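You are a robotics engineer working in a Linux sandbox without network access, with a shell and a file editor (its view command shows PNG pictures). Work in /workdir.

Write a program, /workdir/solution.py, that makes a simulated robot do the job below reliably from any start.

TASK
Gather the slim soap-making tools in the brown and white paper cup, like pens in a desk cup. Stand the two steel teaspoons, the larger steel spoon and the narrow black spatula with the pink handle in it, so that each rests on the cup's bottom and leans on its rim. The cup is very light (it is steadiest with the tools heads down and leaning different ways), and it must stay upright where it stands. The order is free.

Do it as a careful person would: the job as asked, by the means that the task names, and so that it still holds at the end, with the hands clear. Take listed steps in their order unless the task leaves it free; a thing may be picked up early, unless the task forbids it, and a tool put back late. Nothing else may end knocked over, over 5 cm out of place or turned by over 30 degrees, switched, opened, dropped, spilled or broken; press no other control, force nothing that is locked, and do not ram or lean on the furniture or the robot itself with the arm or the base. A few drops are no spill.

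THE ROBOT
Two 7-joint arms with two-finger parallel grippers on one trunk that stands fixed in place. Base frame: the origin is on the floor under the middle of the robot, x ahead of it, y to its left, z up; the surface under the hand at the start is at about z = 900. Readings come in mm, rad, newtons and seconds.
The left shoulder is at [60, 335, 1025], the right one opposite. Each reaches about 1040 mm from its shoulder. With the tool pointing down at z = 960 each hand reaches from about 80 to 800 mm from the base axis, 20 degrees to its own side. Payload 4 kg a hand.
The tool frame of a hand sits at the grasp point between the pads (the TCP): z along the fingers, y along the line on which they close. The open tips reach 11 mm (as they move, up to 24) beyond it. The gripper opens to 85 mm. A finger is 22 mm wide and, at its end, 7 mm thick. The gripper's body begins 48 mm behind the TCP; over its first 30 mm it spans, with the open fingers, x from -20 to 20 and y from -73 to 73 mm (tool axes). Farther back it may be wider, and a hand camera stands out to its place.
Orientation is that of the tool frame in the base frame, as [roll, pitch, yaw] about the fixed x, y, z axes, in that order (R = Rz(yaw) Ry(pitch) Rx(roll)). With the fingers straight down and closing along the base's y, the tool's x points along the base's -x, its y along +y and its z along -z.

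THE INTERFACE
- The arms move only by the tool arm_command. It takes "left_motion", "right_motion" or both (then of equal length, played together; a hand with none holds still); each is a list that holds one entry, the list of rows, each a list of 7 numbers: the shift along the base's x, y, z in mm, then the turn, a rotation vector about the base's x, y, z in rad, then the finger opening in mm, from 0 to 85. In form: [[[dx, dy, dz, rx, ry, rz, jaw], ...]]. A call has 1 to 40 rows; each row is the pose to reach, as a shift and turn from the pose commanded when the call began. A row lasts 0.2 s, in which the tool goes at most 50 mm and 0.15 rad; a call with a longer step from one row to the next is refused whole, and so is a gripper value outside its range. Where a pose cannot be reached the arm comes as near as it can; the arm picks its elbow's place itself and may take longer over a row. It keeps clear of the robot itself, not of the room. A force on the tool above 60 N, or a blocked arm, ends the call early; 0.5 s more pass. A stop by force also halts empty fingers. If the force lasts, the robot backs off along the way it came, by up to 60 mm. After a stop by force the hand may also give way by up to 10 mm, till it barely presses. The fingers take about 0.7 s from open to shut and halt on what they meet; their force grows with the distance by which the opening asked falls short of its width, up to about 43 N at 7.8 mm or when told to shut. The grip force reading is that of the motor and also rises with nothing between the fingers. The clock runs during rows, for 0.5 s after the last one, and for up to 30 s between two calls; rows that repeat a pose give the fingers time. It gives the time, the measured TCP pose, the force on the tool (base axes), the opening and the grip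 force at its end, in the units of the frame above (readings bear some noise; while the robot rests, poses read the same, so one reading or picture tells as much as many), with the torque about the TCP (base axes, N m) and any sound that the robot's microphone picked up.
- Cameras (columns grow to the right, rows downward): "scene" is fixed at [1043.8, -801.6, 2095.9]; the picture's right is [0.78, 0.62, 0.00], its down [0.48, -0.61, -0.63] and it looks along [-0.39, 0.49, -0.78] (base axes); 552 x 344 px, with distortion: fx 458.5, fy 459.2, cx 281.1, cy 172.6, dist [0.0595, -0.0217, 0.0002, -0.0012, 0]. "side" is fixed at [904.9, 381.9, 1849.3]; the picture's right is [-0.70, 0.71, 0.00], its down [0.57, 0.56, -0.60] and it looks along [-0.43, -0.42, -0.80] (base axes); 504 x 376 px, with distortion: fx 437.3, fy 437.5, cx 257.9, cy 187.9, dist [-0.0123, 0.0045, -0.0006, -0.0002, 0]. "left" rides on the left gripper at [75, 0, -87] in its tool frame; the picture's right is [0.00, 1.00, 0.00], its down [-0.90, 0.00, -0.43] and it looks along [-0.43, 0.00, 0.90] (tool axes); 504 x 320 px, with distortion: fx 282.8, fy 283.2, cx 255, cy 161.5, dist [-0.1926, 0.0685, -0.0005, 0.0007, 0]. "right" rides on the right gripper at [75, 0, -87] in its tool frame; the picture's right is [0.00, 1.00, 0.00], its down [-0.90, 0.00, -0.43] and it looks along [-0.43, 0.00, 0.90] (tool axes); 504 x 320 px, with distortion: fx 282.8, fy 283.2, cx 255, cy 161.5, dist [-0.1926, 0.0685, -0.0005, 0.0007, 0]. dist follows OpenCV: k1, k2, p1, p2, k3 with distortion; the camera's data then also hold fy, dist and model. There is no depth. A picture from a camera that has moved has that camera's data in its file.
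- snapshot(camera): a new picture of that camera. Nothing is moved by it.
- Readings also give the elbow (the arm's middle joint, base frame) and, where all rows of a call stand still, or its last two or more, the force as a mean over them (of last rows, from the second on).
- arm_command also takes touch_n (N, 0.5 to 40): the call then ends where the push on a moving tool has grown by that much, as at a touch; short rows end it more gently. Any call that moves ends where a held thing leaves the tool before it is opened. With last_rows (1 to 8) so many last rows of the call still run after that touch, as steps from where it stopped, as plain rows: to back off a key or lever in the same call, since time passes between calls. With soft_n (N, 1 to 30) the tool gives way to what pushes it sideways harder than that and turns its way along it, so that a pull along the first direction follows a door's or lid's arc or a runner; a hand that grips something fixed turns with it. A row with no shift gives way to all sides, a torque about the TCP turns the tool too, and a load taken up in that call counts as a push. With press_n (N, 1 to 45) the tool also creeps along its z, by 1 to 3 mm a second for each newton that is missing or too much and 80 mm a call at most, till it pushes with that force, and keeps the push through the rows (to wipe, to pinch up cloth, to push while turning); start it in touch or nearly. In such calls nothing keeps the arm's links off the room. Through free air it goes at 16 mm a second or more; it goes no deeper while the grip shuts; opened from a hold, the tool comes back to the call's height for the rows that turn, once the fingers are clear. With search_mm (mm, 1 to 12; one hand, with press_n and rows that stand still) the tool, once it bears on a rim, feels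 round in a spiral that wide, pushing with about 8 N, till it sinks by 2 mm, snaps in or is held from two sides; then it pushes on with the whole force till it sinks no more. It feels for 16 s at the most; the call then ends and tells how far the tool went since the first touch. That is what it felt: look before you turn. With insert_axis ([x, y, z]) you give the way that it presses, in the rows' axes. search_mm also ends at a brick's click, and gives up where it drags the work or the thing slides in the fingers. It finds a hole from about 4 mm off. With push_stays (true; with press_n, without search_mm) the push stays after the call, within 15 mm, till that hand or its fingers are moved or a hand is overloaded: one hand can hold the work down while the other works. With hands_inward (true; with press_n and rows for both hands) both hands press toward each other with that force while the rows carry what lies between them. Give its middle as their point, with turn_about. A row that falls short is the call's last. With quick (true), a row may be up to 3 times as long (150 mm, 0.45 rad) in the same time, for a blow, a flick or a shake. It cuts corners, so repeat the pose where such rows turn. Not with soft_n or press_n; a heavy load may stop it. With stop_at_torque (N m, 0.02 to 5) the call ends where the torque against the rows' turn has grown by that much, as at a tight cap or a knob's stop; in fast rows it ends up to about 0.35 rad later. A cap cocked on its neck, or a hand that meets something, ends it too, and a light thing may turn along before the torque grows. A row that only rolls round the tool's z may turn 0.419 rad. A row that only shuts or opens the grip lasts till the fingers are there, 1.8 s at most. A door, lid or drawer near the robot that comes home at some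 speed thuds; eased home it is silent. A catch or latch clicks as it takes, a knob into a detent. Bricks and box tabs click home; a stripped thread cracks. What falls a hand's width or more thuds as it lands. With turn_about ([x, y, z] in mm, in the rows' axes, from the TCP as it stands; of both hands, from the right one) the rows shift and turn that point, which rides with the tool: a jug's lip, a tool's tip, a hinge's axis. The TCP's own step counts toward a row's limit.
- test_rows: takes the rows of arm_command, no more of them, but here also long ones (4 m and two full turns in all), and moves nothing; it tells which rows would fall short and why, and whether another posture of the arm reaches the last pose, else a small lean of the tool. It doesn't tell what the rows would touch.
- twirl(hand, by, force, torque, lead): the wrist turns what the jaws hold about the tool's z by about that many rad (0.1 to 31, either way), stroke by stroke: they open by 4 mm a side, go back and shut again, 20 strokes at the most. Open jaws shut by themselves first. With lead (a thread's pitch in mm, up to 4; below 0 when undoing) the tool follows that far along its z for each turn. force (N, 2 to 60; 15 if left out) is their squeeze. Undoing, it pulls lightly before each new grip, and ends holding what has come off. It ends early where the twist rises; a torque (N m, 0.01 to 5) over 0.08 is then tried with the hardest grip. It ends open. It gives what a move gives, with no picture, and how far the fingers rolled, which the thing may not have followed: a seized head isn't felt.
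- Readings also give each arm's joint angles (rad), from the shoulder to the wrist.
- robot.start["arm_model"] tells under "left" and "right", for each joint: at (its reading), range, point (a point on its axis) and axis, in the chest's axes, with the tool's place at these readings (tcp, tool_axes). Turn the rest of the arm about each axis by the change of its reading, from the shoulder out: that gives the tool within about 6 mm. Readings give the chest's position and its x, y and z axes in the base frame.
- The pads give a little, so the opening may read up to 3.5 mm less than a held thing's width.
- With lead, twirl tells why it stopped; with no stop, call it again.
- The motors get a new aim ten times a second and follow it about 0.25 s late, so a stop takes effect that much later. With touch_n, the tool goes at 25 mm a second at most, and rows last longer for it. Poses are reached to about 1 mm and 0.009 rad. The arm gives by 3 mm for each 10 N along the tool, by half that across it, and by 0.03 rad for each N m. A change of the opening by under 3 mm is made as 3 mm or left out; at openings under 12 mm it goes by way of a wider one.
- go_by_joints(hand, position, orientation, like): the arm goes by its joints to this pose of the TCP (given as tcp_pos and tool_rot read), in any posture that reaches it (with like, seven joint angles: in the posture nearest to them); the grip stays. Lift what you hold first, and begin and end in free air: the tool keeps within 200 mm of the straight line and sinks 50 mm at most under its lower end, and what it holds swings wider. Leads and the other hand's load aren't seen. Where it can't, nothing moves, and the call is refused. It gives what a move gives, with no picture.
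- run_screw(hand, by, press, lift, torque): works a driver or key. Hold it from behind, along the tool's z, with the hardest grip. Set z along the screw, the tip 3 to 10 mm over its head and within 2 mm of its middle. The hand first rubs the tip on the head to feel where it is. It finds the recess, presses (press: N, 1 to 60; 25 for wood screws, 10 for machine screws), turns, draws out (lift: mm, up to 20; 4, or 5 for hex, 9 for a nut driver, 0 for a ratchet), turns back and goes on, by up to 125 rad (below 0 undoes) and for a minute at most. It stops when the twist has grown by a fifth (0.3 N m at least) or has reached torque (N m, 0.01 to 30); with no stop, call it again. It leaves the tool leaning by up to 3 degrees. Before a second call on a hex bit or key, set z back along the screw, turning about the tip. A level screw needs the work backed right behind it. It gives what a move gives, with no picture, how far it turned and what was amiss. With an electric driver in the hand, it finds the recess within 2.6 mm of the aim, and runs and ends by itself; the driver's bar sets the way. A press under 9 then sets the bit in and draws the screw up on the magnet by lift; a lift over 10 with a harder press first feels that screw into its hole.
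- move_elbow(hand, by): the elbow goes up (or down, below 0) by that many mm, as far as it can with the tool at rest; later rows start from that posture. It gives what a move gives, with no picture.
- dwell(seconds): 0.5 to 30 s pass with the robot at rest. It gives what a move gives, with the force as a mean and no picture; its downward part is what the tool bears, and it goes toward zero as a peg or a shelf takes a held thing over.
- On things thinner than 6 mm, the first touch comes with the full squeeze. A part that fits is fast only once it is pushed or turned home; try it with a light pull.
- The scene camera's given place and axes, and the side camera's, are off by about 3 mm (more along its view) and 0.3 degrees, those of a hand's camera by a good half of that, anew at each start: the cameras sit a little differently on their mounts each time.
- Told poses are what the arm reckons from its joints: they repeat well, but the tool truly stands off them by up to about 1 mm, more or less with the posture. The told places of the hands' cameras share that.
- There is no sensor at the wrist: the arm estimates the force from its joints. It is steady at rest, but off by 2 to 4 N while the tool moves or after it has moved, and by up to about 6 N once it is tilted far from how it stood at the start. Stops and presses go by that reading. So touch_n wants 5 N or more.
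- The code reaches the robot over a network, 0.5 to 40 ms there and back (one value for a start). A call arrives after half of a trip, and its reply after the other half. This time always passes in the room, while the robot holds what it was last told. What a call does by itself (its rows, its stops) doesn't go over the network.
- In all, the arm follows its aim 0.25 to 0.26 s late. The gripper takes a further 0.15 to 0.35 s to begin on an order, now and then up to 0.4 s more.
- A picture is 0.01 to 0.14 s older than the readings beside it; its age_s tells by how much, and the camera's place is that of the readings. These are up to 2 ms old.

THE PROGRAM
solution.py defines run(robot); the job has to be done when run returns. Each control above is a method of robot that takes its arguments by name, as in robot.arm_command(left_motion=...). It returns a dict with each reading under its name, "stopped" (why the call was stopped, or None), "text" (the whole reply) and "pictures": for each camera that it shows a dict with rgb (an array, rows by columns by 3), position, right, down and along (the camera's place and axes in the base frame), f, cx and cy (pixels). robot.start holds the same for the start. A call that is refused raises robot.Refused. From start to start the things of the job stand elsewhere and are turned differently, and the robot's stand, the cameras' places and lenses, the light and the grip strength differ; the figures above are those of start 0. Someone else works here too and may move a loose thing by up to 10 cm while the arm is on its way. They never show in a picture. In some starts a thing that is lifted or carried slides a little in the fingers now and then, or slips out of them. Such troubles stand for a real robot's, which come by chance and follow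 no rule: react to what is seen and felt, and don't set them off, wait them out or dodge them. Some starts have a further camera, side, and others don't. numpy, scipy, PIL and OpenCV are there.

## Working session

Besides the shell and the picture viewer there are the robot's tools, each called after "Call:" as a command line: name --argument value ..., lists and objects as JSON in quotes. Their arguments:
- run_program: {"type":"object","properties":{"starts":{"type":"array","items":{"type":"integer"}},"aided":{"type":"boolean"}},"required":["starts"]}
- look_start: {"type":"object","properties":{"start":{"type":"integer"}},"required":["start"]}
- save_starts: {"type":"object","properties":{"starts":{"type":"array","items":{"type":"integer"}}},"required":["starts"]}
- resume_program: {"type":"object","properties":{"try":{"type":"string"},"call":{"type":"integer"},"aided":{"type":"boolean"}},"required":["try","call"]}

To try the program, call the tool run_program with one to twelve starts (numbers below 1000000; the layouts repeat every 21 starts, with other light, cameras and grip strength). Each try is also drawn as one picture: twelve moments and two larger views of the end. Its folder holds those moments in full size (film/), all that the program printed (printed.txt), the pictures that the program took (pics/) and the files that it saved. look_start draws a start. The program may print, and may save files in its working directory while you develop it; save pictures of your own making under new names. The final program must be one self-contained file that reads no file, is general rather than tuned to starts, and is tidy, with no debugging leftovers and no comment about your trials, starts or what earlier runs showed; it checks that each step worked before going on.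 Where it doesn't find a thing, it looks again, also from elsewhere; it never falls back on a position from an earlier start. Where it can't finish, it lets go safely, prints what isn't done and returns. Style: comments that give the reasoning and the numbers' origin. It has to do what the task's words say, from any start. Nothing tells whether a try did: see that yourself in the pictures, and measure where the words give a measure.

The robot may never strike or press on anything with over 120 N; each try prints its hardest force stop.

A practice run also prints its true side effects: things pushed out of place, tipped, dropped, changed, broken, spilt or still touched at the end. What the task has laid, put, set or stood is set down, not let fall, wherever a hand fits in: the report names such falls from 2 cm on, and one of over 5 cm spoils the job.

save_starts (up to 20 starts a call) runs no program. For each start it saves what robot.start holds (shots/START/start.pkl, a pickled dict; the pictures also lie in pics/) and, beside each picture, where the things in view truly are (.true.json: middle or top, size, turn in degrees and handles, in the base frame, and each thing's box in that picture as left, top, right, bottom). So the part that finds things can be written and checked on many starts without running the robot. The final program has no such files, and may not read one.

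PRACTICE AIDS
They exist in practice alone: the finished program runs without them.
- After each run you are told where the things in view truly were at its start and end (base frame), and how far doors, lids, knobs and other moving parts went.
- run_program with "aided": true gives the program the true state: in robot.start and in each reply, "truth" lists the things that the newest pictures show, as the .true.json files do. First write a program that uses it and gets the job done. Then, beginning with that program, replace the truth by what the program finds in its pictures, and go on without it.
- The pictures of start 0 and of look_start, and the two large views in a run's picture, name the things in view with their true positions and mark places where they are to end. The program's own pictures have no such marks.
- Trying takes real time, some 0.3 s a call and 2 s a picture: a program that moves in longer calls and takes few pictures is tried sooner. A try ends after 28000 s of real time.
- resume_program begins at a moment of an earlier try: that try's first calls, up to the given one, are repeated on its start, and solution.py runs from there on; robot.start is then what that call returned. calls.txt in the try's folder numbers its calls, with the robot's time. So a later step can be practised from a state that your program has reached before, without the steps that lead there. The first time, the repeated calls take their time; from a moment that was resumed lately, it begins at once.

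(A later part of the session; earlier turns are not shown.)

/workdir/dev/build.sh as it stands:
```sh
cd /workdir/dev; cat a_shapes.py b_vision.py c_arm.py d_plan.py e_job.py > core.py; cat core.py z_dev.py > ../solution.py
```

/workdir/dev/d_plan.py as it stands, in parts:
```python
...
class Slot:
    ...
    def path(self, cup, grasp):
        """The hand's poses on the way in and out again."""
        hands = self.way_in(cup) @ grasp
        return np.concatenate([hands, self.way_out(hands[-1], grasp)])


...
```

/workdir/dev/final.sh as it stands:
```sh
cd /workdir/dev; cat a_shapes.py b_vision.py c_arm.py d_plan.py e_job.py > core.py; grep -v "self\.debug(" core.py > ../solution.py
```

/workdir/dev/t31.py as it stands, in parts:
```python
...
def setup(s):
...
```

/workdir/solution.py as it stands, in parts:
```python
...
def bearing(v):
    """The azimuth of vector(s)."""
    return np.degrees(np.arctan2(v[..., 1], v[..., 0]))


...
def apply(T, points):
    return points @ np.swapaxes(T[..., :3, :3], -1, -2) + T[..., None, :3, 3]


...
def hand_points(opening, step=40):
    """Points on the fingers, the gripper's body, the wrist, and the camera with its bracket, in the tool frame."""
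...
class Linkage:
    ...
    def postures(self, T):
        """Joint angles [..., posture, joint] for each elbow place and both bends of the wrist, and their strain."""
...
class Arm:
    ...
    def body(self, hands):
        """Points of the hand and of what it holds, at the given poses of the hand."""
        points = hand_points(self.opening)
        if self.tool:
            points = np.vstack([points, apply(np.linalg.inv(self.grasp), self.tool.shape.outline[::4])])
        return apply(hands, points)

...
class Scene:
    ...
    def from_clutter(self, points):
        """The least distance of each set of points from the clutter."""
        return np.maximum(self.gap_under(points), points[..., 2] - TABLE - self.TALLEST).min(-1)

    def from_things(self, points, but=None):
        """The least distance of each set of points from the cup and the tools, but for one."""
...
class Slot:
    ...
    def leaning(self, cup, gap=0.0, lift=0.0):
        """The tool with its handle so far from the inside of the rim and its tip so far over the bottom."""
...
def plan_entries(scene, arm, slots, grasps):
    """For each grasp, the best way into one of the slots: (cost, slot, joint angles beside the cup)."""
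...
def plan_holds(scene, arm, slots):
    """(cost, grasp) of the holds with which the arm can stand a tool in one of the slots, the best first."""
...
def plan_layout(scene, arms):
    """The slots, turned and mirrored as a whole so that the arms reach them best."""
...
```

```bash
cd /workdir/dev; md5sum ../solution.py; cat > t54.py <<'EOF'
import t31
from t31 import *
np.set_printoptions(precision=0, suppress=True, linewidth=200)
for s in eval(sys.argv[1]):
    job,m=setup(s); sc=job.scene; lay=plan_layout(sc,job.arms); print(s,sc.cup,[int(x[0].back) for x in lay])
    for t,slots in zip(sc.tools,lay):
        c,g,B=min(((c,g,a) for a in job.arms for c,g in plan_holds(sc,a,slots)[:1]),key=lambda p:p[0])
        c2,slot,q=plan_entries(sc,B,slots,[g])[0]; P=slot.path(sc.cup,g); pts=hand_points(15); body=apply(P,pts)
        Q,st=B.linkage.postures(P); k=np.abs(Q[0]-q).sum(-1).argmin()
        print('  ',t.shape.name[:4],B.side[0],'cost %.1f'%c,'phi %d'%bearing(g[:3,2]),'clutter',sc.from_clutter(body),'things',sc.from_things(body[:,pts[:,2]<-30]),'strain %.1f'%st[:,k].max())
        t.stands=slot.leaning(sc.cup); t.seen=False
EOF
python3 t54.py "[1,2,14,9,12]"; grep -h "fill larger" ../runs/02[2-7]_start{22,23,35,14,2,1}/log.txt 2>/dev/null | cut -c1-100
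```

```text
e9147b24b7ff76966e9472aae9674356  ../solution.py
1 [646. 147.] [-36, -74, 92, 94]
   teas r cost 1.8 phi -55 clutter [115.  72.  34.  25.  22.  56.] things [182. 162.  39.  37.  73. 115.] strain 0.0
   teas r cost 0.1 phi -55 clutter [114.  72.  49.  45.  45. 100.] things [182. 157.  39.  35.  69. 110.] strain 0.0
   larg l cost 14.3 phi 45 clutter [127. 107.  11. -10.  16.  66.] things [229. 192.  75.  65. 113. 164.] strain 0.0
   spat r cost 0.2 phi 55 clutter [163. 143.  36.  46.  65.  99.] things [242. 172.  59.  88. 133. 164.] strain 0.0
2 [751.  51.] [-36, -74, 92, 94]
   teas r cost 1.8 phi -55 clutter [115.  72.  34.  22.  22.  58.] things [182. 162.  39.  37.  73. 115.] strain 0.0
   teas l cost 0.1 phi -55 clutter [152.  72.  57.  45.  45. 100.] things [182. 157.  39.  35.  69. 110.] strain 0.0
   larg l cost 7.0 phi 55 clutter [127. 107.  32.   5.  16.  58.] things [217. 186.  69.  60. 106. 149.] strain 0.0
   spat l cost 0.2 phi 55 clutter [163. 143.  54.  79.  92. 142.] things [242. 172.  59.  88. 133. 164.] strain 0.1
14 [791. 127.] [-26, -64, 102, 104]
   teas r cost 1.6 phi -65 clutter [114.  72.  35.  25.  25.  65.] things [177. 143.  30.  30.  66.  96.] strain 0.1
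   teas l cost 0.1 phi -55 clutter [135.  72.  60.  50.  46. 101.] things [182. 157.  39.  35.  69. 110.] strain 0.0
   larg l cost 12.7 phi 45 clutter [127. 107.  24.  -7.  16.  66.] things [229. 192.  75.  65. 113. 164.] strain 0.0
   spat l cost 0.2 phi 55 clutter [163. 143.  45.  63.  76. 107.] things [242. 172.  59.  88. 133. 164.] strain 0.0
9 [783. 165.] [-16, -54, 112, 114]
   teas r cost 3.6 phi -75 clutter [113.  73.  32.  22.  21.  60.] things [171. 125.  22.  23.  57.  81.] strain 1.0
   teas r cost 0.2 phi -55 clutter [157.  72.  55.  41.  38.  94.] things [182. 157.  39.  35.  69. 110.] strain 0.0
   larg r cost 3.3 phi 75 clutter [129. 109.  51.  18.  18.  52.] things [181. 161.  56.  48.  76. 113.] strain 0.0
   spat l cost 0.1 phi 55 clutter [163. 143.  52. 101. 112. 159.] things [242. 172.  59.  88. 133. 164.] strain 0.0
12 [747. 111.] [-16, -54, 112, 114]
   teas r cost 3.4 phi -75 clutter [103.  73.  29.  18.  18.  53.] things [171. 125.  22.  23.  57.  81.] strain 0.0
   teas l cost 0.4 phi -65 clutter [149.  72.  52.  35.  35.  92.] things [180. 143.  30.  32.  61.  95.] strain 0.0
   larg r cost 2.6 phi 75 clutter [129. 109.  60.  25.  21.  51.] things [181. 161.  56.  48.  76. 113.] strain 0.0
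   spat l cost 0.1 phi 55 clutter [163. 143.  54. 105. 113. 155.] things [242. 172.  59.  88. 133. 164.] strain 0.0
 231.8 fill larger spoon 0.61 2.13 right tilt 15 cam 1 False #40
 242.7 fill larger spoon 0.08 6.99 right tilt -1 cam -1 False #41
 260.7 fill larger spoon 0.22 7.04 right tilt -1 cam -1 False #44
 226.3 fill larger spoon 0.36 14.16 right tilt -1 cam -1 False #40
```

```bash
cd /workdir/dev; sh build.sh; python3 -c "import ast;ast.parse(open('../solution.py').read())"; cat sm.py | head -30
```

```text
# compact summary of run logs
import sys,glob,re,numpy as np
def vec(s): return np.array([float(x) for x in s.split()])
for d in sorted(glob.glob('/workdir/runs/'+sys.argv[1])):
    try: L=open(d+'/log.txt').read().splitlines()
    except Exception: continue
    print('==',d.split('/')[-1],next((l[l.find('cup'):] for l in L if ' END ' in l),'')[:170].replace('foot','f'))
    q=[float(l.split(' q ')[1].split()[0]) for l in L if '  watch [' in l]; out=[]
    found=[float(re.search(r' (\d\.\d+) \[',l).group(1)) for l in L if l.split()[1:2]==['found']]
    for l in L:
        w=l.split(); tag=w[1] if len(w)>1 else ''
        Es=re.findall(r'E \[([^\]]*)\] tilt (-?[\d.]+)',l); E=vec(Es[-1][0]) if Es else None
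        flag=tag in('setback','REFUSED','TEST','again','missed','laid') or 'Traceback' in l or 'Error' in l
        flag|=tag=='STOP' and 'changed by as much' not in l and 'left the tool' not in l
        flag|=tag=='route' and float(w[3])>8
        flag|=tag=='fill' and (w[-2]=='True' or float(re.search(r' (\d+\.\d+|inf) ',l[7:]).group(1))>4)
        flag|=tag=='rest' and 'true' in l and (w[2]=='down')!=(int(w[4])>90)
        flag|=tag in('held','taken') and E is not None and (abs(E[0])>5 or abs(E[1])>3 or abs(float(Es[-1][1]))>5)
        flag|=tag in('over','down') and E is not None and (abs(E[0])>3.5 or abs(E[1])>3.5 or abs(E[2])>3.5)
        flag|=tag=='down' and float(w[2])>2.5
        flag|=tag=='after' and float(w[2])<.17
        flag|=tag=='cup' and (float(re.search(r'\] ([-\d.]+)',l).group(1))<.75 or 'err' in l and np.abs(vec(l.split('err [')[1].split(']')[0])).max()>3.5)
        flag|=tag=='touch' and abs(float(w[2])+.8)>1.6
        if flag: print('   ',re.sub(' +',' ',l.split('[array')[0].split('@')[0])[:150])
    print('    minq %.2f minfound %.2f'%(min(q,default=0),min(found,default=0)),'afters',[float(l.split()[2]) for l in L if ' after ' in l])
```

Call:
run_program --starts '[57,120,121,119,24,40]' --aided true

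```text
start 57: the program ran to its end; ended at 471 s after 253 calls; force stops 0; side effects: none; picture: runs/032_start57/film.png
truly, at the start (base frame, mm): mica spoon middle [663.0, 96.0, 907.0], turned 115.0 degrees; used cup top [869.0, -118.0, 905.0], turned -112.0 degrees; teaspoon middle [409.0, 124.0, 907.0], turned -159.0 degrees; spoon middle [434.0, -398.0, 909.0], turned 120.0 degrees; silicone spatula middle [568.0, -345.0, 904.0], turned -101.0 degrees; used paper cup middle [869.0, -118.0, 956.0], turned -112.0 degrees; digital scale tare button middle [644.0, 380.0, 919.0], slid to -0.0 (shut 0.0, open 2.0)
truly, at the end (base frame, mm): mica spoon middle [867.0, -143.0, 972.0], turned 105.0 degrees; teaspoon middle [890.0, -138.0, 973.0], turned 172.0 degrees; spoon middle [887.0, -87.0, 996.0], turned -128.0 degrees; silicone spatula middle [836.0, -104.0, 1019.0], turned 165.0 degrees; used paper cup middle [869.0, -118.0, 956.0], turned -112.0 degrees; nozzle cap middle [654.0, -632.0, 1061.0], turned -70.0 degrees; titanium dioxide bottle middle [654.0, -632.0, 975.0], turned -70.0 degrees
truly, parts that move: digital scale tare button slides from 0 (shut) to 2 (open) mm: -0 at the start, -0 to -0 on the way, -0 at the end; timer dial turns from 0 (shut) to 355 (open) degrees: 0 at the start, 0 to 0 on the way, 0 at the end
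the larger spoon slipped out of the fingers

start 120: the program ran to its end; ended at 516 s after 283 calls; force stops 0; side effects: none; picture: runs/032_start120/film.png
truly, at the start (base frame, mm): mica spoon middle [663.0, 96.0, 907.0], turned 115.0 degrees; used cup top [869.0, -118.0, 905.0], turned -112.0 degrees; teaspoon middle [409.0, 124.0, 907.0], turned -159.0 degrees; spoon middle [434.0, -398.0, 909.0], turned 120.0 degrees; silicone spatula middle [568.0, -345.0, 904.0], turned -101.0 degrees; used paper cup middle [869.0, -118.0, 956.0], turned -112.0 degrees; digital scale tare button middle [644.0, 380.0, 919.0], slid to -0.0 (shut 0.0, open 2.0); digital scale middle [730.0, 435.0, 909.0], turned -90.0 degrees
truly, at the end (base frame, mm): mica spoon middle [867.0, -144.0, 972.0], turned 107.0 degrees; used cup top [869.0, -118.0, 905.0], turned -112.0 degrees; teaspoon middle [888.0, -141.0, 974.0], turned 158.0 degrees; spoon middle [887.0, -86.0, 996.0], turned -124.0 degrees; silicone spatula middle [836.0, -106.0, 1017.0], turned 164.0 degrees; used paper cup middle [869.0, -118.0, 956.0], turned -112.0 degrees; nozzle cap middle [654.0, -632.0, 1061.0], turned -70.0 degrees; titanium dioxide bottle middle [654.0, -632.0, 975.0], turned -70.0 degrees; digital scale tare button middle [644.0, 380.0, 919.0], slid to -0.0 (shut 0.0, open 2.0)
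truly, parts that move: digital scale tare button slides from 0 (shut) to 2 (open) mm: -0 at the start, -0 to -0 on the way, -0 at the end; timer dial turns from 0 (shut) to 355 (open) degrees: 0 at the start, 0 to 0 on the way, 0 at the end
the teaspoon is no longer where it was
the larger spoon slipped out of the fingers

start 121: the program ran to its end; ended at 604 s after 344 calls; force stops 0; side effects: none; picture: runs/032_start121/film.png
truly, at the start (base frame, mm): mica spoon middle [578.0, 242.0, 907.0], turned 149.0 degrees; used cup top [867.0, 15.0, 905.0], turned 107.0 degrees; teaspoon middle [427.0, 202.0, 907.0], turned -32.0 degrees; spoon middle [649.0, -260.0, 909.0], turned -7.0 degrees; silicone spatula middle [723.0, -115.0, 904.0], turned -1.0 degrees; used paper cup middle [867.0, 15.0, 956.0], turned 107.0 degrees
truly, at the end (base frame, mm): mica spoon middle [879.0, -9.0, 974.0], turned 109.0 degrees; teaspoon middle [868.0, -9.0, 972.0], turned 119.0 degrees; spoon middle [879.0, 49.0, 995.0], turned -142.0 degrees; silicone spatula middle [829.0, 23.0, 1018.0], turned 173.0 degrees; used paper cup middle [865.0, 16.0, 956.0], turned 109.0 degrees; nozzle cap middle [704.0, -582.0, 1061.0], turned -70.0 degrees; titanium dioxide bottle middle [704.0, -582.0, 975.0], turned -70.0 degrees
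truly, parts that move: digital scale tare button slides from 0 (shut) to 2 (open) mm: -0 at the start, -0 to -0 on the way, -0 at the end; timer dial turns from 0 (shut) to 355 (open) degrees: 0 at the start, 0 to 0 on the way, 0 at the end
the teaspoon slipped out of the fingers
the teaspoon slipped out of the fingers
the teaspoon slipped out of the fingers
the teaspoon slipped out of the fingers

start 119: the program ran to its end; ended at 482 s after 261 calls; force stops 0; side effects: none; picture: runs/032_start119/film.png
truly, at the start (base frame, mm): mica spoon middle [509.0, 224.0, 907.0], turned 83.0 degrees; used cup top [791.0, 127.0, 905.0], turned -161.0 degrees; teaspoon middle [399.0, 178.0, 907.0], turned 107.0 degrees; spoon middle [389.0, -125.0, 909.0], turned -96.0 degrees; silicone spatula middle [655.0, -173.0, 904.0], turned -136.0 degrees; used paper cup middle [791.0, 127.0, 956.0], turned -161.0 degrees
truly, at the end (base frame, mm): mica spoon middle [815.0, 110.0, 974.0], turned 160.0 degrees; teaspoon middle [795.0, 103.0, 972.0], turned 91.0 degrees; spoon middle [796.0, 164.0, 996.0], turned -110.0 degrees; silicone spatula middle [755.0, 129.0, 1018.0], turned -176.0 degrees; used paper cup middle [791.0, 127.0, 956.0], turned -162.0 degrees; nozzle cap middle [654.0, -582.0, 1061.0], turned -70.0 degrees; titanium dioxide bottle middle [654.0, -582.0, 975.0], turned -70.0 degrees
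truly, parts that move: digital scale tare button slides from 0 (shut) to 2 (open) mm: -0 at the start, -0 to -0 on the way, -0 at the end; timer dial turns from 0 (shut) to 355 (open) degrees: 0 at the start, 0 to 0 on the way, 0 at the end
the teaspoon slipped out of the fingers
the larger spoon is no longer where it was

start 24: the program ran to its end; ended at 422 s after 224 calls; force stops 0; side effects: none; picture: runs/032_start24/film.png
truly, at the start (base frame, mm): mica spoon middle [669.0, -6.0, 907.0], turned -7.0 degrees; used cup top [886.0, 0.0, 905.0], turned -123.0 degrees; teaspoon middle [629.0, 86.0, 907.0], turned -16.0 degrees; spoon middle [606.0, -186.0, 909.0], turned -173.0 degrees; silicone spatula middle [610.0, -323.0, 904.0], turned 149.0 degrees; used paper cup middle [886.0, 0.0, 956.0], turned -123.0 degrees
truly, at the end (base frame, mm): mica spoon middle [880.0, -25.0, 973.0], turned 99.0 degrees; used cup top [887.0, 1.0, 905.0], turned -123.0 degrees; teaspoon middle [902.0, -25.0, 974.0], turned 149.0 degrees; spoon middle [908.0, 31.0, 996.0], turned -134.0 degrees; silicone spatula middle [857.0, 19.0, 1017.0], turned 153.0 degrees; used paper cup middle [887.0, 1.0, 956.0], turned -123.0 degrees; nozzle cap middle [754.0, -582.0, 1061.0], turned -70.0 degrees
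truly, parts that move: digital scale tare button slides from 0 (shut) to 2 (open) mm: -0 at the start, -0 to -0 on the way, -0 at the end; timer dial turns from 0 (shut) to 355 (open) degrees: 0 at the start, 0 to 0 on the way, 0 at the end

start 40: the program ran to its end; ended at 447 s after 233 calls; force stops 0; side effects: none; picture: runs/032_start40/film.png
truly, at the start (base frame, mm): mica spoon middle [683.0, 173.0, 907.0], turned 173.0 degrees; used cup top [882.0, -30.0, 905.0], turned -167.0 degrees; teaspoon middle [459.0, 246.0, 907.0], turned 175.0 degrees; spoon middle [590.0, -200.0, 909.0], turned -138.0 degrees; silicone spatula middle [518.0, -35.0, 904.0], turned 171.0 degrees; used paper cup middle [882.0, -30.0, 956.0], turned -167.0 degrees; digital scale tare button middle [694.0, 430.0, 919.0], slid to -0.0 (shut 0.0, open 2.0)
truly, at the end (base frame, mm): mica spoon middle [887.0, -54.0, 972.0], turned 137.0 degrees; used cup top [882.0, -29.0, 905.0], turned -168.0 degrees; teaspoon middle [903.0, -50.0, 974.0], turned 156.0 degrees; spoon middle [894.0, 5.0, 996.0], turned -123.0 degrees; silicone spatula middle [847.0, -24.0, 1016.0], turned 175.0 degrees; used paper cup middle [882.0, -29.0, 956.0], turned -168.0 degrees; nozzle cap middle [704.0, -582.0, 1061.0], turned -70.0 degrees; titanium dioxide bottle middle [704.0, -582.0, 975.0], turned -70.0 degrees; digital scale tare button middle [694.0, 430.0, 919.0], slid to -0.0 (shut 0.0, open 2.0)
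truly, parts that move: digital scale tare button slides from 0 (shut) to 2 (open) mm: -0 at the start, -0 to -0 on the way, -0 at the end; timer dial turns from 0 (shut) to 355 (open) degrees: 0 at the start, 0 to 0 on the way, 0 at the end
```

```bash
cd /workdir/dev; python3 sm.py '032*' | cut -c1-175; grep -h "refused [a-z]* 0" ../runs/032*/log.txt | cut -c1-200; sh final.sh; cd ..; md5sum solution.py; wc -l solution.py; python3 -m pyflakes solution.py 2>&1 | head; grep -n -i -E "debug|pickle|open\(|truth|start [0-9]|trial" solution.py; awk 'length>120' solution.py | wc -l; python3 -c "import ast;ast.parse(open('solution.py').read())"; diff dev/final_028.py solution.py
```

```text
== 032_start119 cup [791.0, 127.0] tilt 0 | mica r29 az-35 z69 f-2 t81 | teas r24 az-81 z67 f-3 t76 | spoo r37 az82 z91 f-4 t77 | sili r36 az177 z113 f-3 t90
     188.9 setback the teaspoon slipped out of the fingers #32
     242.3 REFUSED go_by_joints it found no way there; nothing moved
     288.9 setback the larger spoon is no longer where it was #47
    minq 0.15 minfound 1.20 afters [0.26, 0.27, 0.22, 0.3]
== 032_start120 cup [869.0, -118.0] tilt 0 | mica r26 az-94 z67 f-3 t77 | teas r30 az-50 z69 f-3 t82 | spoo r37 az61 z91 f-4 t77 | sili r35 az160 z112 f-3 t92
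     70.0 setback the teaspoon is no longer where it was #14
     203.1 REFUSED go_by_joints it found no way there; nothing moved
     235.1 after 0.15 
     291.0 setback the larger spoon slipped out of the fingers #51
     364.7 REFUSED go_by_joints it found no way there; nothing moved
     368.7 REFUSED go_by_joints it found no way there; nothing moved
     460.0 REFUSED go_by_joints it found no way there; nothing moved
     460.0 REFUSED go_by_joints it found no way there; nothing moved
    minq 0.07 minfound 1.33 afters [0.3, 0.15, 0.2, 0.3]
== 032_start121 cup [865.0, 16.0] tilt 0 | mica r29 az-61 z69 f-2 t81 | teas r25 az-83 z67 f-3 t77 | spoo r36 az67 z90 f-6 t77 | sili r37 az169 z113 f-2 t90
     198.0 setback the teaspoon slipped out of the fingers #34
     239.9 held left open 6.0 E [ 0.5 -0.7 0.7] tilt -5.42 E [ 1.5 -1.1 0.7] tilt -6.05 #43
     262.9 setback the teaspoon slipped out of the fingers #44
     274.6 fill teaspoon 6.22 0.11 left tilt -54 cam -1 False #46
     295.9 REFUSED go_by_joints it found no way there; nothing moved
     306.6 setback the teaspoon slipped out of the fingers #52
     346.8 setback the teaspoon slipped out of the fingers #59
     503.4 down -0.18 left open 3.1 E [ 1.3 -6.1 -1.7] tilt -0.17 
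    minq 0.47 minfound 1.18 afters [0.28, 0.27, 0.28, 0.3]
== 032_start24 cup [887.0, 1.0] tilt 0 | mica r27 az-105 z68 f-3 t78 | teas r30 az-60 z69 f-3 t82 | spoo r37 az55 z91 f-4 t77 | sili r35 az149 z112 f-3 t93
    minq 0.62 minfound 1.48 afters [0.28, 0.25, 0.3, 0.3]
== 032_start40 cup [882.0, -29.0] tilt 0 | mica r25 az-79 z67 f-4 t79 | teas r30 az-45 z69 f-2 t81 | spoo r36 az71 z91 f-5 t76 | sili r35 az172 z111 f-3 t89
     208.3 held right open 6.0 E [-0.7 0.5 0.5] tilt 4.39 E [0.1 1.6 0.5] tilt 5.68 #34
     395.4 REFUSED go_by_joints it found no way there; nothing moved
    minq 0.55 minfound 1.42 afters [0.3, 0.24, 0.29, 0.3]
== 032_start57 cup [869.0, -118.0] tilt 0 | mica r25 az-95 z67 f-4 t76 | teas r29 az-44 z68 f-3 t83 | spoo r36 az60 z91 f-4 t77 | sili r36 az157 z114 f-2 t91
     241.9 after 0.16 
     266.4 setback the larger spoon slipped out of the fingers #47
     422.3 REFUSED go_by_joints it found no way there; nothing moved
    minq 0.46 minfound 1.46 afters [0.3, 0.16, 0.17, 0.3]
4688832f8cc814493c41299015c37b51  solution.py
1541 solution.py
python3.13: No module named pyflakes
0
440c440,441
<     peaks = (blob == ndimage.maximum_filter(blob, 9)) & (blob > 0.12)
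---
>     near = np.linalg.norm(grid - view.pos, axis=-1) < 580  # farther off, a cord looks like a spoon
>     peaks = (blob == ndimage.maximum_filter(blob, 9)) & (blob > 0.12) & near
653,654c654,658
<     def swing(self, target, joints):
<         """Move by the joints to a pose, in the posture nearest to the given one; if refused, by rows on that way."""
---
>     def swing(self, target, joints, splits=3):
>         """Move by the joints to a pose, in the posture nearest to the given one.
> 
>         A way that the robot refuses is gone in halves. Rows leave the posture to the robot, which can swing the
>         elbow far where the wrist flips, so they only serve for a piece too short for that."""
660c664,669
<             self.glide(*self.linkage.forward(np.linspace(self.joints, joints, 10)[1:-1]), target)
---
>             if splits:
>                 halfway = (self.joints + joints) / 2
>                 self.swing(self.linkage.forward(halfway), halfway, splits - 1)
>                 self.swing(target, joints, splits - 1)
>             else:
>                 self.glide(target)
730d738
<         self.lost = False  # a search of the whole table did not find it
823c831
<         """Whether a find lies on the open table, and not on the clutter, the cup or a tool that is known."""
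---
>         """Whether a find lies on the open table, and is not part of the clutter, the cup or a tool that is known."""
825c833,837
<         on_tools = [np.min([rod_distance(axis, *rod) for rod in tool.rods()], 0) < 10 for tool in self.lying()]
---
>         for tool in self.lying():
>             on_handle, on_head = [rod_distance(axis, *rod) < 10 for rod in tool.rods()]
>             # It may have fallen across that tool, but it can't share its head or half its length.
>             if on_head[-3:].sum() > 1 or (on_handle | on_head).mean() >= 0.5:
>                 return False
827,828c839
<         on_table = abs(spot[1]) < 800 and (self.gap_under(axis) > 0).mean() > 0.6
<         return on_table and not on_cup and all(on.mean() < 0.3 for on in on_tools)
---
>         return not on_cup and abs(spot[1]) < 800 and (self.gap_under(axis) > 0).mean() > 0.6
945a957,967
>     def way_out(self, hand, grasp):
>         """The poses of a hand that has let go: slid up the handle till the pads are 17 mm off it, then backed away."""
>         upward = -(hand @ np.linalg.inv(grasp))[:3, 0]
>         off = moved(hand, (self.shape.hold[0, 3] - self.shape.end + 28) * upward)
>         return np.array([off, backed(off, 70)])
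> 
>     def path(self, cup, grasp):
>         """The hand's poses on the way in and out again."""
>         hands = self.way_in(cup) @ grasp
>         return np.concatenate([hands, self.way_out(hands[-1], grasp)])
> 
958c980
<     ways, points, plans = np.array([slot.way_in(scene.cup) for slot in slots]), hand_points(15), []
---
>     points, plans = hand_points(15), []
961c983,985
<         body = apply(ways @ grasp, points)
---
>         paths = np.array([slot.path(scene.cup, grasp) for slot in slots])
>         body = apply(paths, points)
>         room = scene.from_things(body[:, :, behind_pads]).min(1)
963,964c987,988
<             + crowding(scene.from_things(body[:, :, behind_pads]).min(1), 25)
<         cost, i, q = cheapest(arm, ways @ grasp, costs + scene.whim(len(slots)))
---
>             + np.where(room > 5, crowding(room, 25), np.inf)  # a brush against a handle could tip the cup
>         cost, i, q = cheapest(arm, paths, costs + scene.whim(len(slots)))
1366c1390
<             ready = np.linalg.norm(scene.cup - planned) < 25 and arm.reaches(*slot.way_in(scene.cup)[1:] @ arm.grasp)
---
>             ready = np.linalg.norm(scene.cup - planned) < 25 and arm.reaches(*slot.path(scene.cup, arm.grasp)[1:])
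1378d1401
<         upward = -arm.tool_pose()[:3, 0]
1381c1404,1408
<         arm.glide(moved(arm.pose, (tool.shape.hold[0, 3] - tool.shape.end + 28) * upward), step=8)
---
>         try:
>             arm.glide(slot.way_out(arm.pose, arm.grasp)[0], step=8)
>         except Setback as why:
>             print(why)
>             arm.grip(PICK_JAW)  # the handle is still between the fingers, which must not drag it along
1452,1453c1479,1480
<         """Go on until a tool stands in one of the slots, it or the cup can't be found, or it has failed 20 times."""
<         scene, failures, patience = self.scene, 0, REGRASP_COST
---
>         """Go on until a tool stands in one of the slots (True), it or the cup is lost, or it has failed 20 times."""
>         scene, failures, patience, lost = self.scene, 0, REGRASP_COST, []
1463c1490
<                     if not tool.seen and not tool.lost and tool.stands is None:
---
>                     if not tool.seen and tool.stands is None and tool not in lost:
1465c1492,1493
<                         tool.lost = not tool.seen
---
>                         if not tool.seen:
>                             lost.append(tool)
1467c1495
<                     return
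---
>                     break
1479c1507,1508
<                 return
---
>                 return True
>         return False
1483,1484c1512,1514
<         for slots in plan_layout(self.scene, self.arms):
<             self.fill(slots)
---
>         empty = plan_layout(self.scene, self.arms)
>         for _ in range(2):  # a tool that others hid or hemmed in may lie free the second time round
>             empty = [slots for slots in empty if not self.fill(slots)]
```

Call:
run_program --starts '[133,134,135,136,137,138,139,140,141,142,143,144]'

```text
start 133: the program ran to its end; ended at 421 s after 211 calls; force stops 0; side effects: none; picture: runs/033_start133/film.png
truly, at the start (base frame, mm): mica spoon middle [387.0, 193.0, 907.0], turned -160.0 degrees; used cup top [750.0, -26.0, 905.0], turned 177.0 degrees; teaspoon middle [641.0, 115.0, 907.0], turned -51.0 degrees; spoon middle [522.0, -41.0, 909.0], turned 40.0 degrees; silicone spatula middle [414.0, -420.0, 904.0], turned -128.0 degrees; used paper cup middle [750.0, -26.0, 956.0], turned 177.0 degrees; digital scale tare button middle [644.0, 380.0, 919.0], slid to -0.0 (shut 0.0, open 2.0)
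truly, at the end (base frame, mm): mica spoon middle [762.0, -51.0, 973.0], turned 146.0 degrees; used cup top [750.0, -26.0, 905.0], turned 177.0 degrees; teaspoon middle [747.0, -50.0, 972.0], turned 122.0 degrees; spoon middle [777.0, -2.0, 996.0], turned -149.0 degrees; silicone spatula middle [724.0, -2.0, 1017.0], turned 144.0 degrees; used paper cup middle [750.0, -26.0, 956.0], turned 177.0 degrees; nozzle cap middle [654.0, -632.0, 1061.0], turned -70.0 degrees; titanium dioxide bottle middle [654.0, -632.0, 975.0], turned -70.0 degrees; digital scale tare button middle [644.0, 380.0, 919.0], slid to -0.0 (shut 0.0, open 2.0)
truly, parts that move: digital scale tare button slides from 0 (shut) to 2 (open) mm: -0 at the start, -0 to -0 on the way, -0 at the end; timer dial turns from 0 (shut) to 355 (open) degrees: 0 at the start, 0 to 0 on the way, 0 at the end

start 134: the program ran to its end; ended at 480 s after 257 calls; force stops 0; side effects: none; picture: runs/033_start134/film.png
truly, at the start (base frame, mm): mica spoon middle [541.0, 135.0, 907.0], turned 69.0 degrees; used cup top [675.0, 99.0, 905.0], turned -40.0 degrees; teaspoon middle [476.0, 309.0, 907.0], turned -31.0 degrees; spoon middle [549.0, -51.0, 909.0], turned 85.0 degrees; silicone spatula middle [891.0, -44.0, 904.0], turned -6.0 degrees; used paper cup middle [675.0, 99.0, 956.0], turned -40.0 degrees
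truly, at the end (base frame, mm): mica spoon middle [686.0, 70.0, 973.0], turned 129.0 degrees; used cup top [676.0, 98.0, 905.0], turned -40.0 degrees; teaspoon middle [662.0, 76.0, 972.0], turned 81.0 degrees; spoon middle [704.0, 124.0, 996.0], turned -147.0 degrees; silicone spatula middle [650.0, 122.0, 1018.0], turned 144.0 degrees; used paper cup middle [676.0, 99.0, 956.0], turned -40.0 degrees; nozzle cap middle [704.0, -532.0, 1061.0], turned -70.0 degrees; titanium dioxide bottle middle [704.0, -532.0, 975.0], turned -70.0 degrees
truly, parts that move: digital scale tare button slides from 0 (shut) to 2 (open) mm: -0 at the start, -0 to -0 on the way, -0 at the end; timer dial turns from 0 (shut) to 355 (open) degrees: 0 at the start, 0 to 0 on the way, 0 at the end
the teaspoon slipped out of the fingers
the teaspoon slipped out of the fingers

start 135: the program ran to its end; ended at 543 s after 281 calls; force stops 0; side effects: none; picture: runs/033_start135/film.png
truly, at the start (base frame, mm): mica spoon middle [629.0, 338.0, 907.0], turned 109.0 degrees; used cup top [783.0, 165.0, 905.0], turned -65.0 degrees; teaspoon middle [410.0, 134.0, 907.0], turned -79.0 degrees; spoon middle [730.0, -41.0, 909.0], turned 177.0 degrees; silicone spatula middle [583.0, -346.0, 904.0], turned -96.0 degrees; used paper cup middle [783.0, 165.0, 956.0], turned -65.0 degrees
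truly, at the end (base frame, mm): mica spoon middle [803.0, 145.0, 972.0], turned 155.0 degrees; used cup top [787.0, 166.0, 905.0], turned -65.0 degrees; teaspoon middle [815.0, 157.0, 974.0], turned -173.0 degrees; spoon middle [780.0, 202.0, 996.0], turned -88.0 degrees; silicone spatula middle [752.0, 156.0, 1018.0], turned -157.0 degrees; used paper cup middle [787.0, 166.0, 956.0], turned -65.0 degrees; nozzle cap middle [704.0, -532.0, 1061.0], turned -70.0 degrees; titanium dioxide bottle middle [704.0, -532.0, 975.0], turned -70.0 degrees; digital scale tare button middle [694.0, 480.0, 919.0], slid to -0.0 (shut 0.0, open 2.0)
truly, parts that move: digital scale tare button slides from 0 (shut) to 2 (open) mm: -0 at the start, -0 to -0 on the way, -0 at the end; timer dial turns from 0 (shut) to 355 (open) degrees: 0 at the start, 0 to 0 on the way, 0 at the end
the teaspoon has moved
the teaspoon slipped out of the fingers
the larger spoon slipped out of the fingers

start 136: the program ran to its end; ended at 405 s after 214 calls; force stops 0; side effects: none; picture: runs/033_start136/film.png
truly, at the start (base frame, mm): mica spoon middle [452.0, 221.0, 907.0], turned 148.0 degrees; teaspoon middle [430.0, 42.0, 907.0], turned 102.0 degrees; spoon middle [445.0, -357.0, 909.0], turned 148.0 degrees; silicone spatula middle [616.0, -171.0, 904.0], turned -170.0 degrees; used paper cup middle [540.0, -69.0, 956.0], turned 81.0 degrees; nozzle cap middle [654.0, -582.0, 1061.0], turned -70.0 degrees
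truly, at the end (base frame, mm): mica spoon middle [548.0, -97.0, 974.0], turned 126.0 degrees; teaspoon middle [532.0, -93.0, 972.0], turned 97.0 degrees; spoon middle [570.0, -46.0, 996.0], turned -156.0 degrees; silicone spatula middle [514.0, -44.0, 1019.0], turned 145.0 degrees; used paper cup middle [541.0, -69.0, 956.0], turned 81.0 degrees; nozzle cap middle [654.0, -582.0, 1061.0], turned -70.0 degrees; titanium dioxide bottle middle [654.0, -582.0, 975.0], turned -70.0 degrees; digital scale tare button middle [644.0, 430.0, 919.0], slid to -0.0 (shut 0.0, open 2.0)
truly, parts that move: digital scale tare button slides from 0 (shut) to 2 (open) mm: -0 at the start, -0 to -0 on the way, -0 at the end; timer dial turns from 0 (shut) to 355 (open) degrees: 0 at the start, 0 to 0 on the way, 0 at the end
the teaspoon is no longer where it was

start 137: the program ran to its end; ended at 481 s after 241 calls; force stops 0; side effects: none; picture: runs/033_start137/film.png
truly, at the start (base frame, mm): mica spoon middle [566.0, 249.0, 907.0], turned -144.0 degrees; teaspoon middle [431.0, 17.0, 907.0], turned 176.0 degrees; spoon middle [530.0, -379.0, 909.0], turned -165.0 degrees; silicone spatula middle [718.0, -184.0, 904.0], turned -64.0 degrees; used paper cup middle [607.0, 8.0, 956.0], turned -63.0 degrees; digital scale tare button middle [694.0, 380.0, 919.0], slid to -0.0 (shut 0.0, open 2.0)
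truly, at the end (base frame, mm): mica spoon middle [618.0, -20.0, 974.0], turned 130.0 degrees; teaspoon middle [595.0, -15.0, 972.0], turned 87.0 degrees; spoon middle [635.0, 32.0, 996.0], turned -146.0 degrees; silicone spatula middle [580.0, 32.0, 1018.0], turned 144.0 degrees; used paper cup middle [607.0, 8.0, 956.0], turned -63.0 degrees; nozzle cap middle [704.0, -632.0, 1061.0], turned -70.0 degrees; titanium dioxide bottle middle [704.0, -632.0, 975.0], turned -70.0 degrees; digital scale tare button middle [694.0, 380.0, 919.0], slid to -0.0 (shut 0.0, open 2.0)
truly, parts that move: digital scale tare button slides from 0 (shut) to 2 (open) mm: -0 at the start, -0 to -0 on the way, -0 at the end; timer dial turns from 0 (shut) to 355 (open) degrees: 0 at the start, 0 to 0 on the way, 0 at the end
the teaspoon is no longer where it was
the teaspoon slipped out of the fingers

start 138: the program ran to its end; ended at 433 s after 217 calls; force stops 0; side effects: none; picture: runs/033_start138/film.png
truly, at the start (base frame, mm): mica spoon middle [484.0, 132.0, 907.0], turned 4.0 degrees; used cup top [747.0, 111.0, 905.0], turned -49.0 degrees; teaspoon middle [502.0, -8.0, 907.0], turned -62.0 degrees; spoon middle [502.0, -327.0, 909.0], turned 139.0 degrees; silicone spatula middle [657.0, -177.0, 904.0], turned -7.0 degrees; used paper cup middle [747.0, 111.0, 956.0], turned -49.0 degrees; digital scale tare button middle [644.0, 430.0, 919.0], slid to -0.0 (shut 0.0, open 2.0); nozzle cap middle [654.0, -582.0, 1061.0], turned -70.0 degrees
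truly, at the end (base frame, mm): mica spoon middle [776.0, 106.0, 974.0], turned -164.0 degrees; teaspoon middle [761.0, 89.0, 972.0], turned 147.0 degrees; spoon middle [738.0, 147.0, 996.0], turned -80.0 degrees; silicone spatula middle [713.0, 99.0, 1018.0], turned -157.0 degrees; used paper cup middle [747.0, 111.0, 956.0], turned -49.0 degrees; nozzle cap middle [654.0, -582.0, 1061.0], turned -70.0 degrees; titanium dioxide bottle middle [654.0, -582.0, 975.0], turned -70.0 degrees
truly, parts that move: digital scale tare button slides from 0 (shut) to 2 (open) mm: -0 at the start, -0 to -0 on the way, -0 at the end; timer dial turns from 0 (shut) to 355 (open) degrees: 0 at the start, 0 to 0 on the way, 0 at the end

start 139: the program ran to its end; ended at 431 s after 224 calls; force stops 0; side effects: none; picture: runs/033_start139/film.png
truly, at the start (base frame, mm): mica spoon middle [416.0, 86.0, 907.0], turned -110.0 degrees; used cup top [733.0, 170.0, 905.0], turned 99.0 degrees; teaspoon middle [479.0, 289.0, 907.0], turned 138.0 degrees; spoon middle [679.0, -177.0, 909.0], turned -168.0 degrees; silicone spatula middle [442.0, -369.0, 904.0], turned -130.0 degrees; used paper cup middle [733.0, 170.0, 956.0], turned 99.0 degrees
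truly, at the end (base frame, mm): mica spoon middle [747.0, 148.0, 972.0], turned 147.0 degrees; used cup top [733.0, 170.0, 905.0], turned 99.0 degrees; teaspoon middle [762.0, 164.0, 973.0], turned -165.0 degrees; spoon middle [726.0, 206.0, 996.0], turned -89.0 degrees; silicone spatula middle [699.0, 158.0, 1019.0], turned -158.0 degrees; used paper cup middle [733.0, 170.0, 956.0], turned 99.0 degrees; nozzle cap middle [704.0, -532.0, 1061.0], turned -70.0 degrees; titanium dioxide bottle middle [704.0, -532.0, 975.0], turned -70.0 degrees; digital scale tare button middle [694.0, 480.0, 919.0], slid to -0.0 (shut 0.0, open 2.0)
truly, parts that move: digital scale tare button slides from 0 (shut) to 2 (open) mm: -0 at the start, -0 to -0 on the way, -0 at the end; timer dial turns from 0 (shut) to 355 (open) degrees: 0 at the start, 0 to 0 on the way, 0 at the end
the larger spoon is no longer where it was

start 140: the program ran to its end; ended at 409 s after 209 calls; force stops 0; side effects: none; picture: runs/033_start140/film.png
truly, at the start (base frame, mm): mica spoon middle [509.0, 224.0, 907.0], turned 83.0 degrees; used cup top [791.0, 127.0, 905.0], turned -161.0 degrees; teaspoon middle [399.0, 178.0, 907.0], turned 107.0 degrees; spoon middle [389.0, -125.0, 909.0], turned -96.0 degrees; silicone spatula middle [655.0, -173.0, 904.0], turned -136.0 degrees; used paper cup middle [791.0, 127.0, 956.0], turned -161.0 degrees
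truly, at the end (base frame, mm): mica spoon middle [819.0, 119.0, 973.0], turned -162.0 degrees; used cup top [791.0, 127.0, 905.0], turned -161.0 degrees; teaspoon middle [801.0, 103.0, 972.0], turned 137.0 degrees; spoon middle [790.0, 164.0, 996.0], turned -98.0 degrees; silicone spatula middle [756.0, 120.0, 1019.0], turned -168.0 degrees; used paper cup middle [791.0, 127.0, 956.0], turned -161.0 degrees; nozzle cap middle [654.0, -582.0, 1061.0], turned -70.0 degrees; titanium dioxide bottle middle [654.0, -582.0, 975.0], turned -70.0 degrees; digital scale tare button middle [644.0, 430.0, 919.0], slid to -0.0 (shut 0.0, open 2.0)
truly, parts that move: digital scale tare button slides from 0 (shut) to 2 (open) mm: -0 at the start, -0 to -0 on the way, -0 at the end; timer dial turns from 0 (shut) to 355 (open) degrees: 0 at the start, 0 to 0 on the way, 0 at the end

start 141: the program ran to its end; ended at 418 s after 228 calls; force stops 0; side effects: none; picture: runs/033_start141/film.png
truly, at the start (base frame, mm): mica spoon middle [663.0, 96.0, 907.0], turned 115.0 degrees; used cup top [869.0, -118.0, 905.0], turned -112.0 degrees; teaspoon middle [409.0, 124.0, 907.0], turned -159.0 degrees; spoon middle [434.0, -398.0, 909.0], turned 120.0 degrees; silicone spatula middle [568.0, -344.0, 904.0], turned -101.0 degrees; used paper cup middle [869.0, -118.0, 956.0], turned -112.0 degrees
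truly, at the end (base frame, mm): mica spoon middle [867.0, -144.0, 973.0], turned 108.0 degrees; teaspoon middle [886.0, -141.0, 974.0], turned 147.0 degrees; spoon middle [885.0, -84.0, 996.0], turned -122.0 degrees; silicone spatula middle [835.0, -106.0, 1018.0], turned 163.0 degrees; used paper cup middle [869.0, -117.0, 956.0], turned -112.0 degrees; nozzle cap middle [654.0, -632.0, 1061.0], turned -70.0 degrees; titanium dioxide bottle middle [654.0, -632.0, 975.0], turned -70.0 degrees
truly, parts that move: digital scale tare button slides from 0 (shut) to 2 (open) mm: -0 at the start, -0 to -0 on the way, -0 at the end; timer dial turns from 0 (shut) to 355 (open) degrees: 0 at the start, 0 to 0 on the way, 0 at the end
the teaspoon is no longer where it was

start 142: the program ran to its end; ended at 489 s after 242 calls; force stops 0; side effects: none; picture: runs/033_start142/film.png
truly, at the start (base frame, mm): mica spoon middle [578.0, 242.0, 907.0], turned 149.0 degrees; used cup top [867.0, 15.0, 905.0], turned 107.0 degrees; teaspoon middle [427.0, 202.0, 907.0], turned -32.0 degrees; spoon middle [649.0, -260.0, 909.0], turned -7.0 degrees; silicone spatula middle [723.0, -115.0, 904.0], turned -1.0 degrees; used paper cup middle [867.0, 15.0, 956.0], turned 107.0 degrees
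truly, at the end (base frame, mm): mica spoon middle [886.0, -9.0, 974.0], turned 125.0 degrees; teaspoon middle [874.0, -11.0, 972.0], turned 131.0 degrees; spoon middle [871.0, 52.0, 996.0], turned -98.0 degrees; silicone spatula middle [832.0, 14.0, 1018.0], turned -179.0 degrees; used paper cup middle [868.0, 15.0, 956.0], turned 107.0 degrees; nozzle cap middle [704.0, -582.0, 1061.0], turned -70.0 degrees; titanium dioxide bottle middle [704.0, -582.0, 975.0], turned -70.0 degrees; digital scale tare button middle [694.0, 430.0, 919.0], slid to -0.0 (shut 0.0, open 2.0)
truly, parts that move: digital scale tare button slides from 0 (shut) to 2 (open) mm: -0 at the start, -0 to -0 on the way, -0 at the end; timer dial turns from 0 (shut) to 355 (open) degrees: 0 at the start, 0 to 0 on the way, 0 at the end
the larger spoon slipped out of the fingers

start 143: the program ran to its end; ended at 439 s after 212 calls; force stops 0; side effects: none; picture: runs/033_start143/film.png
truly, at the start (base frame, mm): mica spoon middle [455.0, 182.0, 907.0], turned 150.0 degrees; used cup top [768.0, -51.0, 905.0], turned -85.0 degrees; teaspoon middle [606.0, 84.0, 907.0], turned 138.0 degrees; spoon middle [477.0, -377.0, 909.0], turned 178.0 degrees; silicone spatula middle [757.0, -210.0, 904.0], turned 0.0 degrees; used paper cup middle [768.0, -51.0, 956.0], turned -85.0 degrees
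truly, at the end (base frame, mm): mica spoon middle [781.0, -77.0, 973.0], turned 139.0 degrees; used cup top [768.0, -51.0, 905.0], turned -85.0 degrees; teaspoon middle [762.0, -75.0, 972.0], turned 100.0 degrees; spoon middle [792.0, -23.0, 996.0], turned -142.0 degrees; silicone spatula middle [738.0, -32.0, 1016.0], turned 155.0 degrees; used paper cup middle [768.0, -51.0, 956.0], turned -85.0 degrees; nozzle cap middle [654.0, -632.0, 1061.0], turned -70.0 degrees; titanium dioxide bottle middle [654.0, -632.0, 975.0], turned -70.0 degrees; digital scale tare button middle [644.0, 380.0, 919.0], slid to -0.0 (shut 0.0, open 2.0)
truly, parts that move: digital scale tare button slides from 0 (shut) to 2 (open) mm: -0 at the start, -0 to -0 on the way, -0 at the end; timer dial turns from 0 (shut) to 355 (open) degrees: 0 at the start, 0 to 0 on the way, 0 at the end

start 144: the program ran to its end; ended at 415 s after 213 calls; force stops 0; side effects: none; picture: runs/033_start144/film.png
truly, at the start (base frame, mm): mica spoon middle [592.0, 185.0, 907.0], turned 33.0 degrees; used cup top [678.0, -232.0, 905.0], turned -138.0 degrees; teaspoon middle [554.0, 68.0, 907.0], turned 15.0 degrees; spoon middle [487.0, -292.0, 909.0], turned -126.0 degrees; silicone spatula middle [598.0, -522.0, 904.0], turned -91.0 degrees; used paper cup middle [678.0, -232.0, 956.0], turned -138.0 degrees; nozzle cap middle [704.0, -632.0, 1061.0], turned -70.0 degrees; titanium dioxide bottle middle [704.0, -632.0, 975.0], turned -70.0 degrees
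truly, at the end (base frame, mm): mica spoon middle [667.0, -255.0, 973.0], turned 84.0 degrees; teaspoon middle [690.0, -260.0, 973.0], turned 140.0 degrees; spoon middle [707.0, -207.0, 996.0], turned -149.0 degrees; silicone spatula middle [656.0, -207.0, 1019.0], turned 144.0 degrees; used paper cup middle [681.0, -232.0, 956.0], turned -139.0 degrees; nozzle cap middle [704.0, -632.0, 1061.0], turned -70.0 degrees; titanium dioxide bottle middle [704.0, -632.0, 975.0], turned -70.0 degrees
truly, parts that move: digital scale tare button slides from 0 (shut) to 2 (open) mm: -0 at the start, -0 to -0 on the way, -0 at the end; timer dial turns from 0 (shut) to 355 (open) degrees: 0 at the start, 0 to 0 on the way, 0 at the end
```

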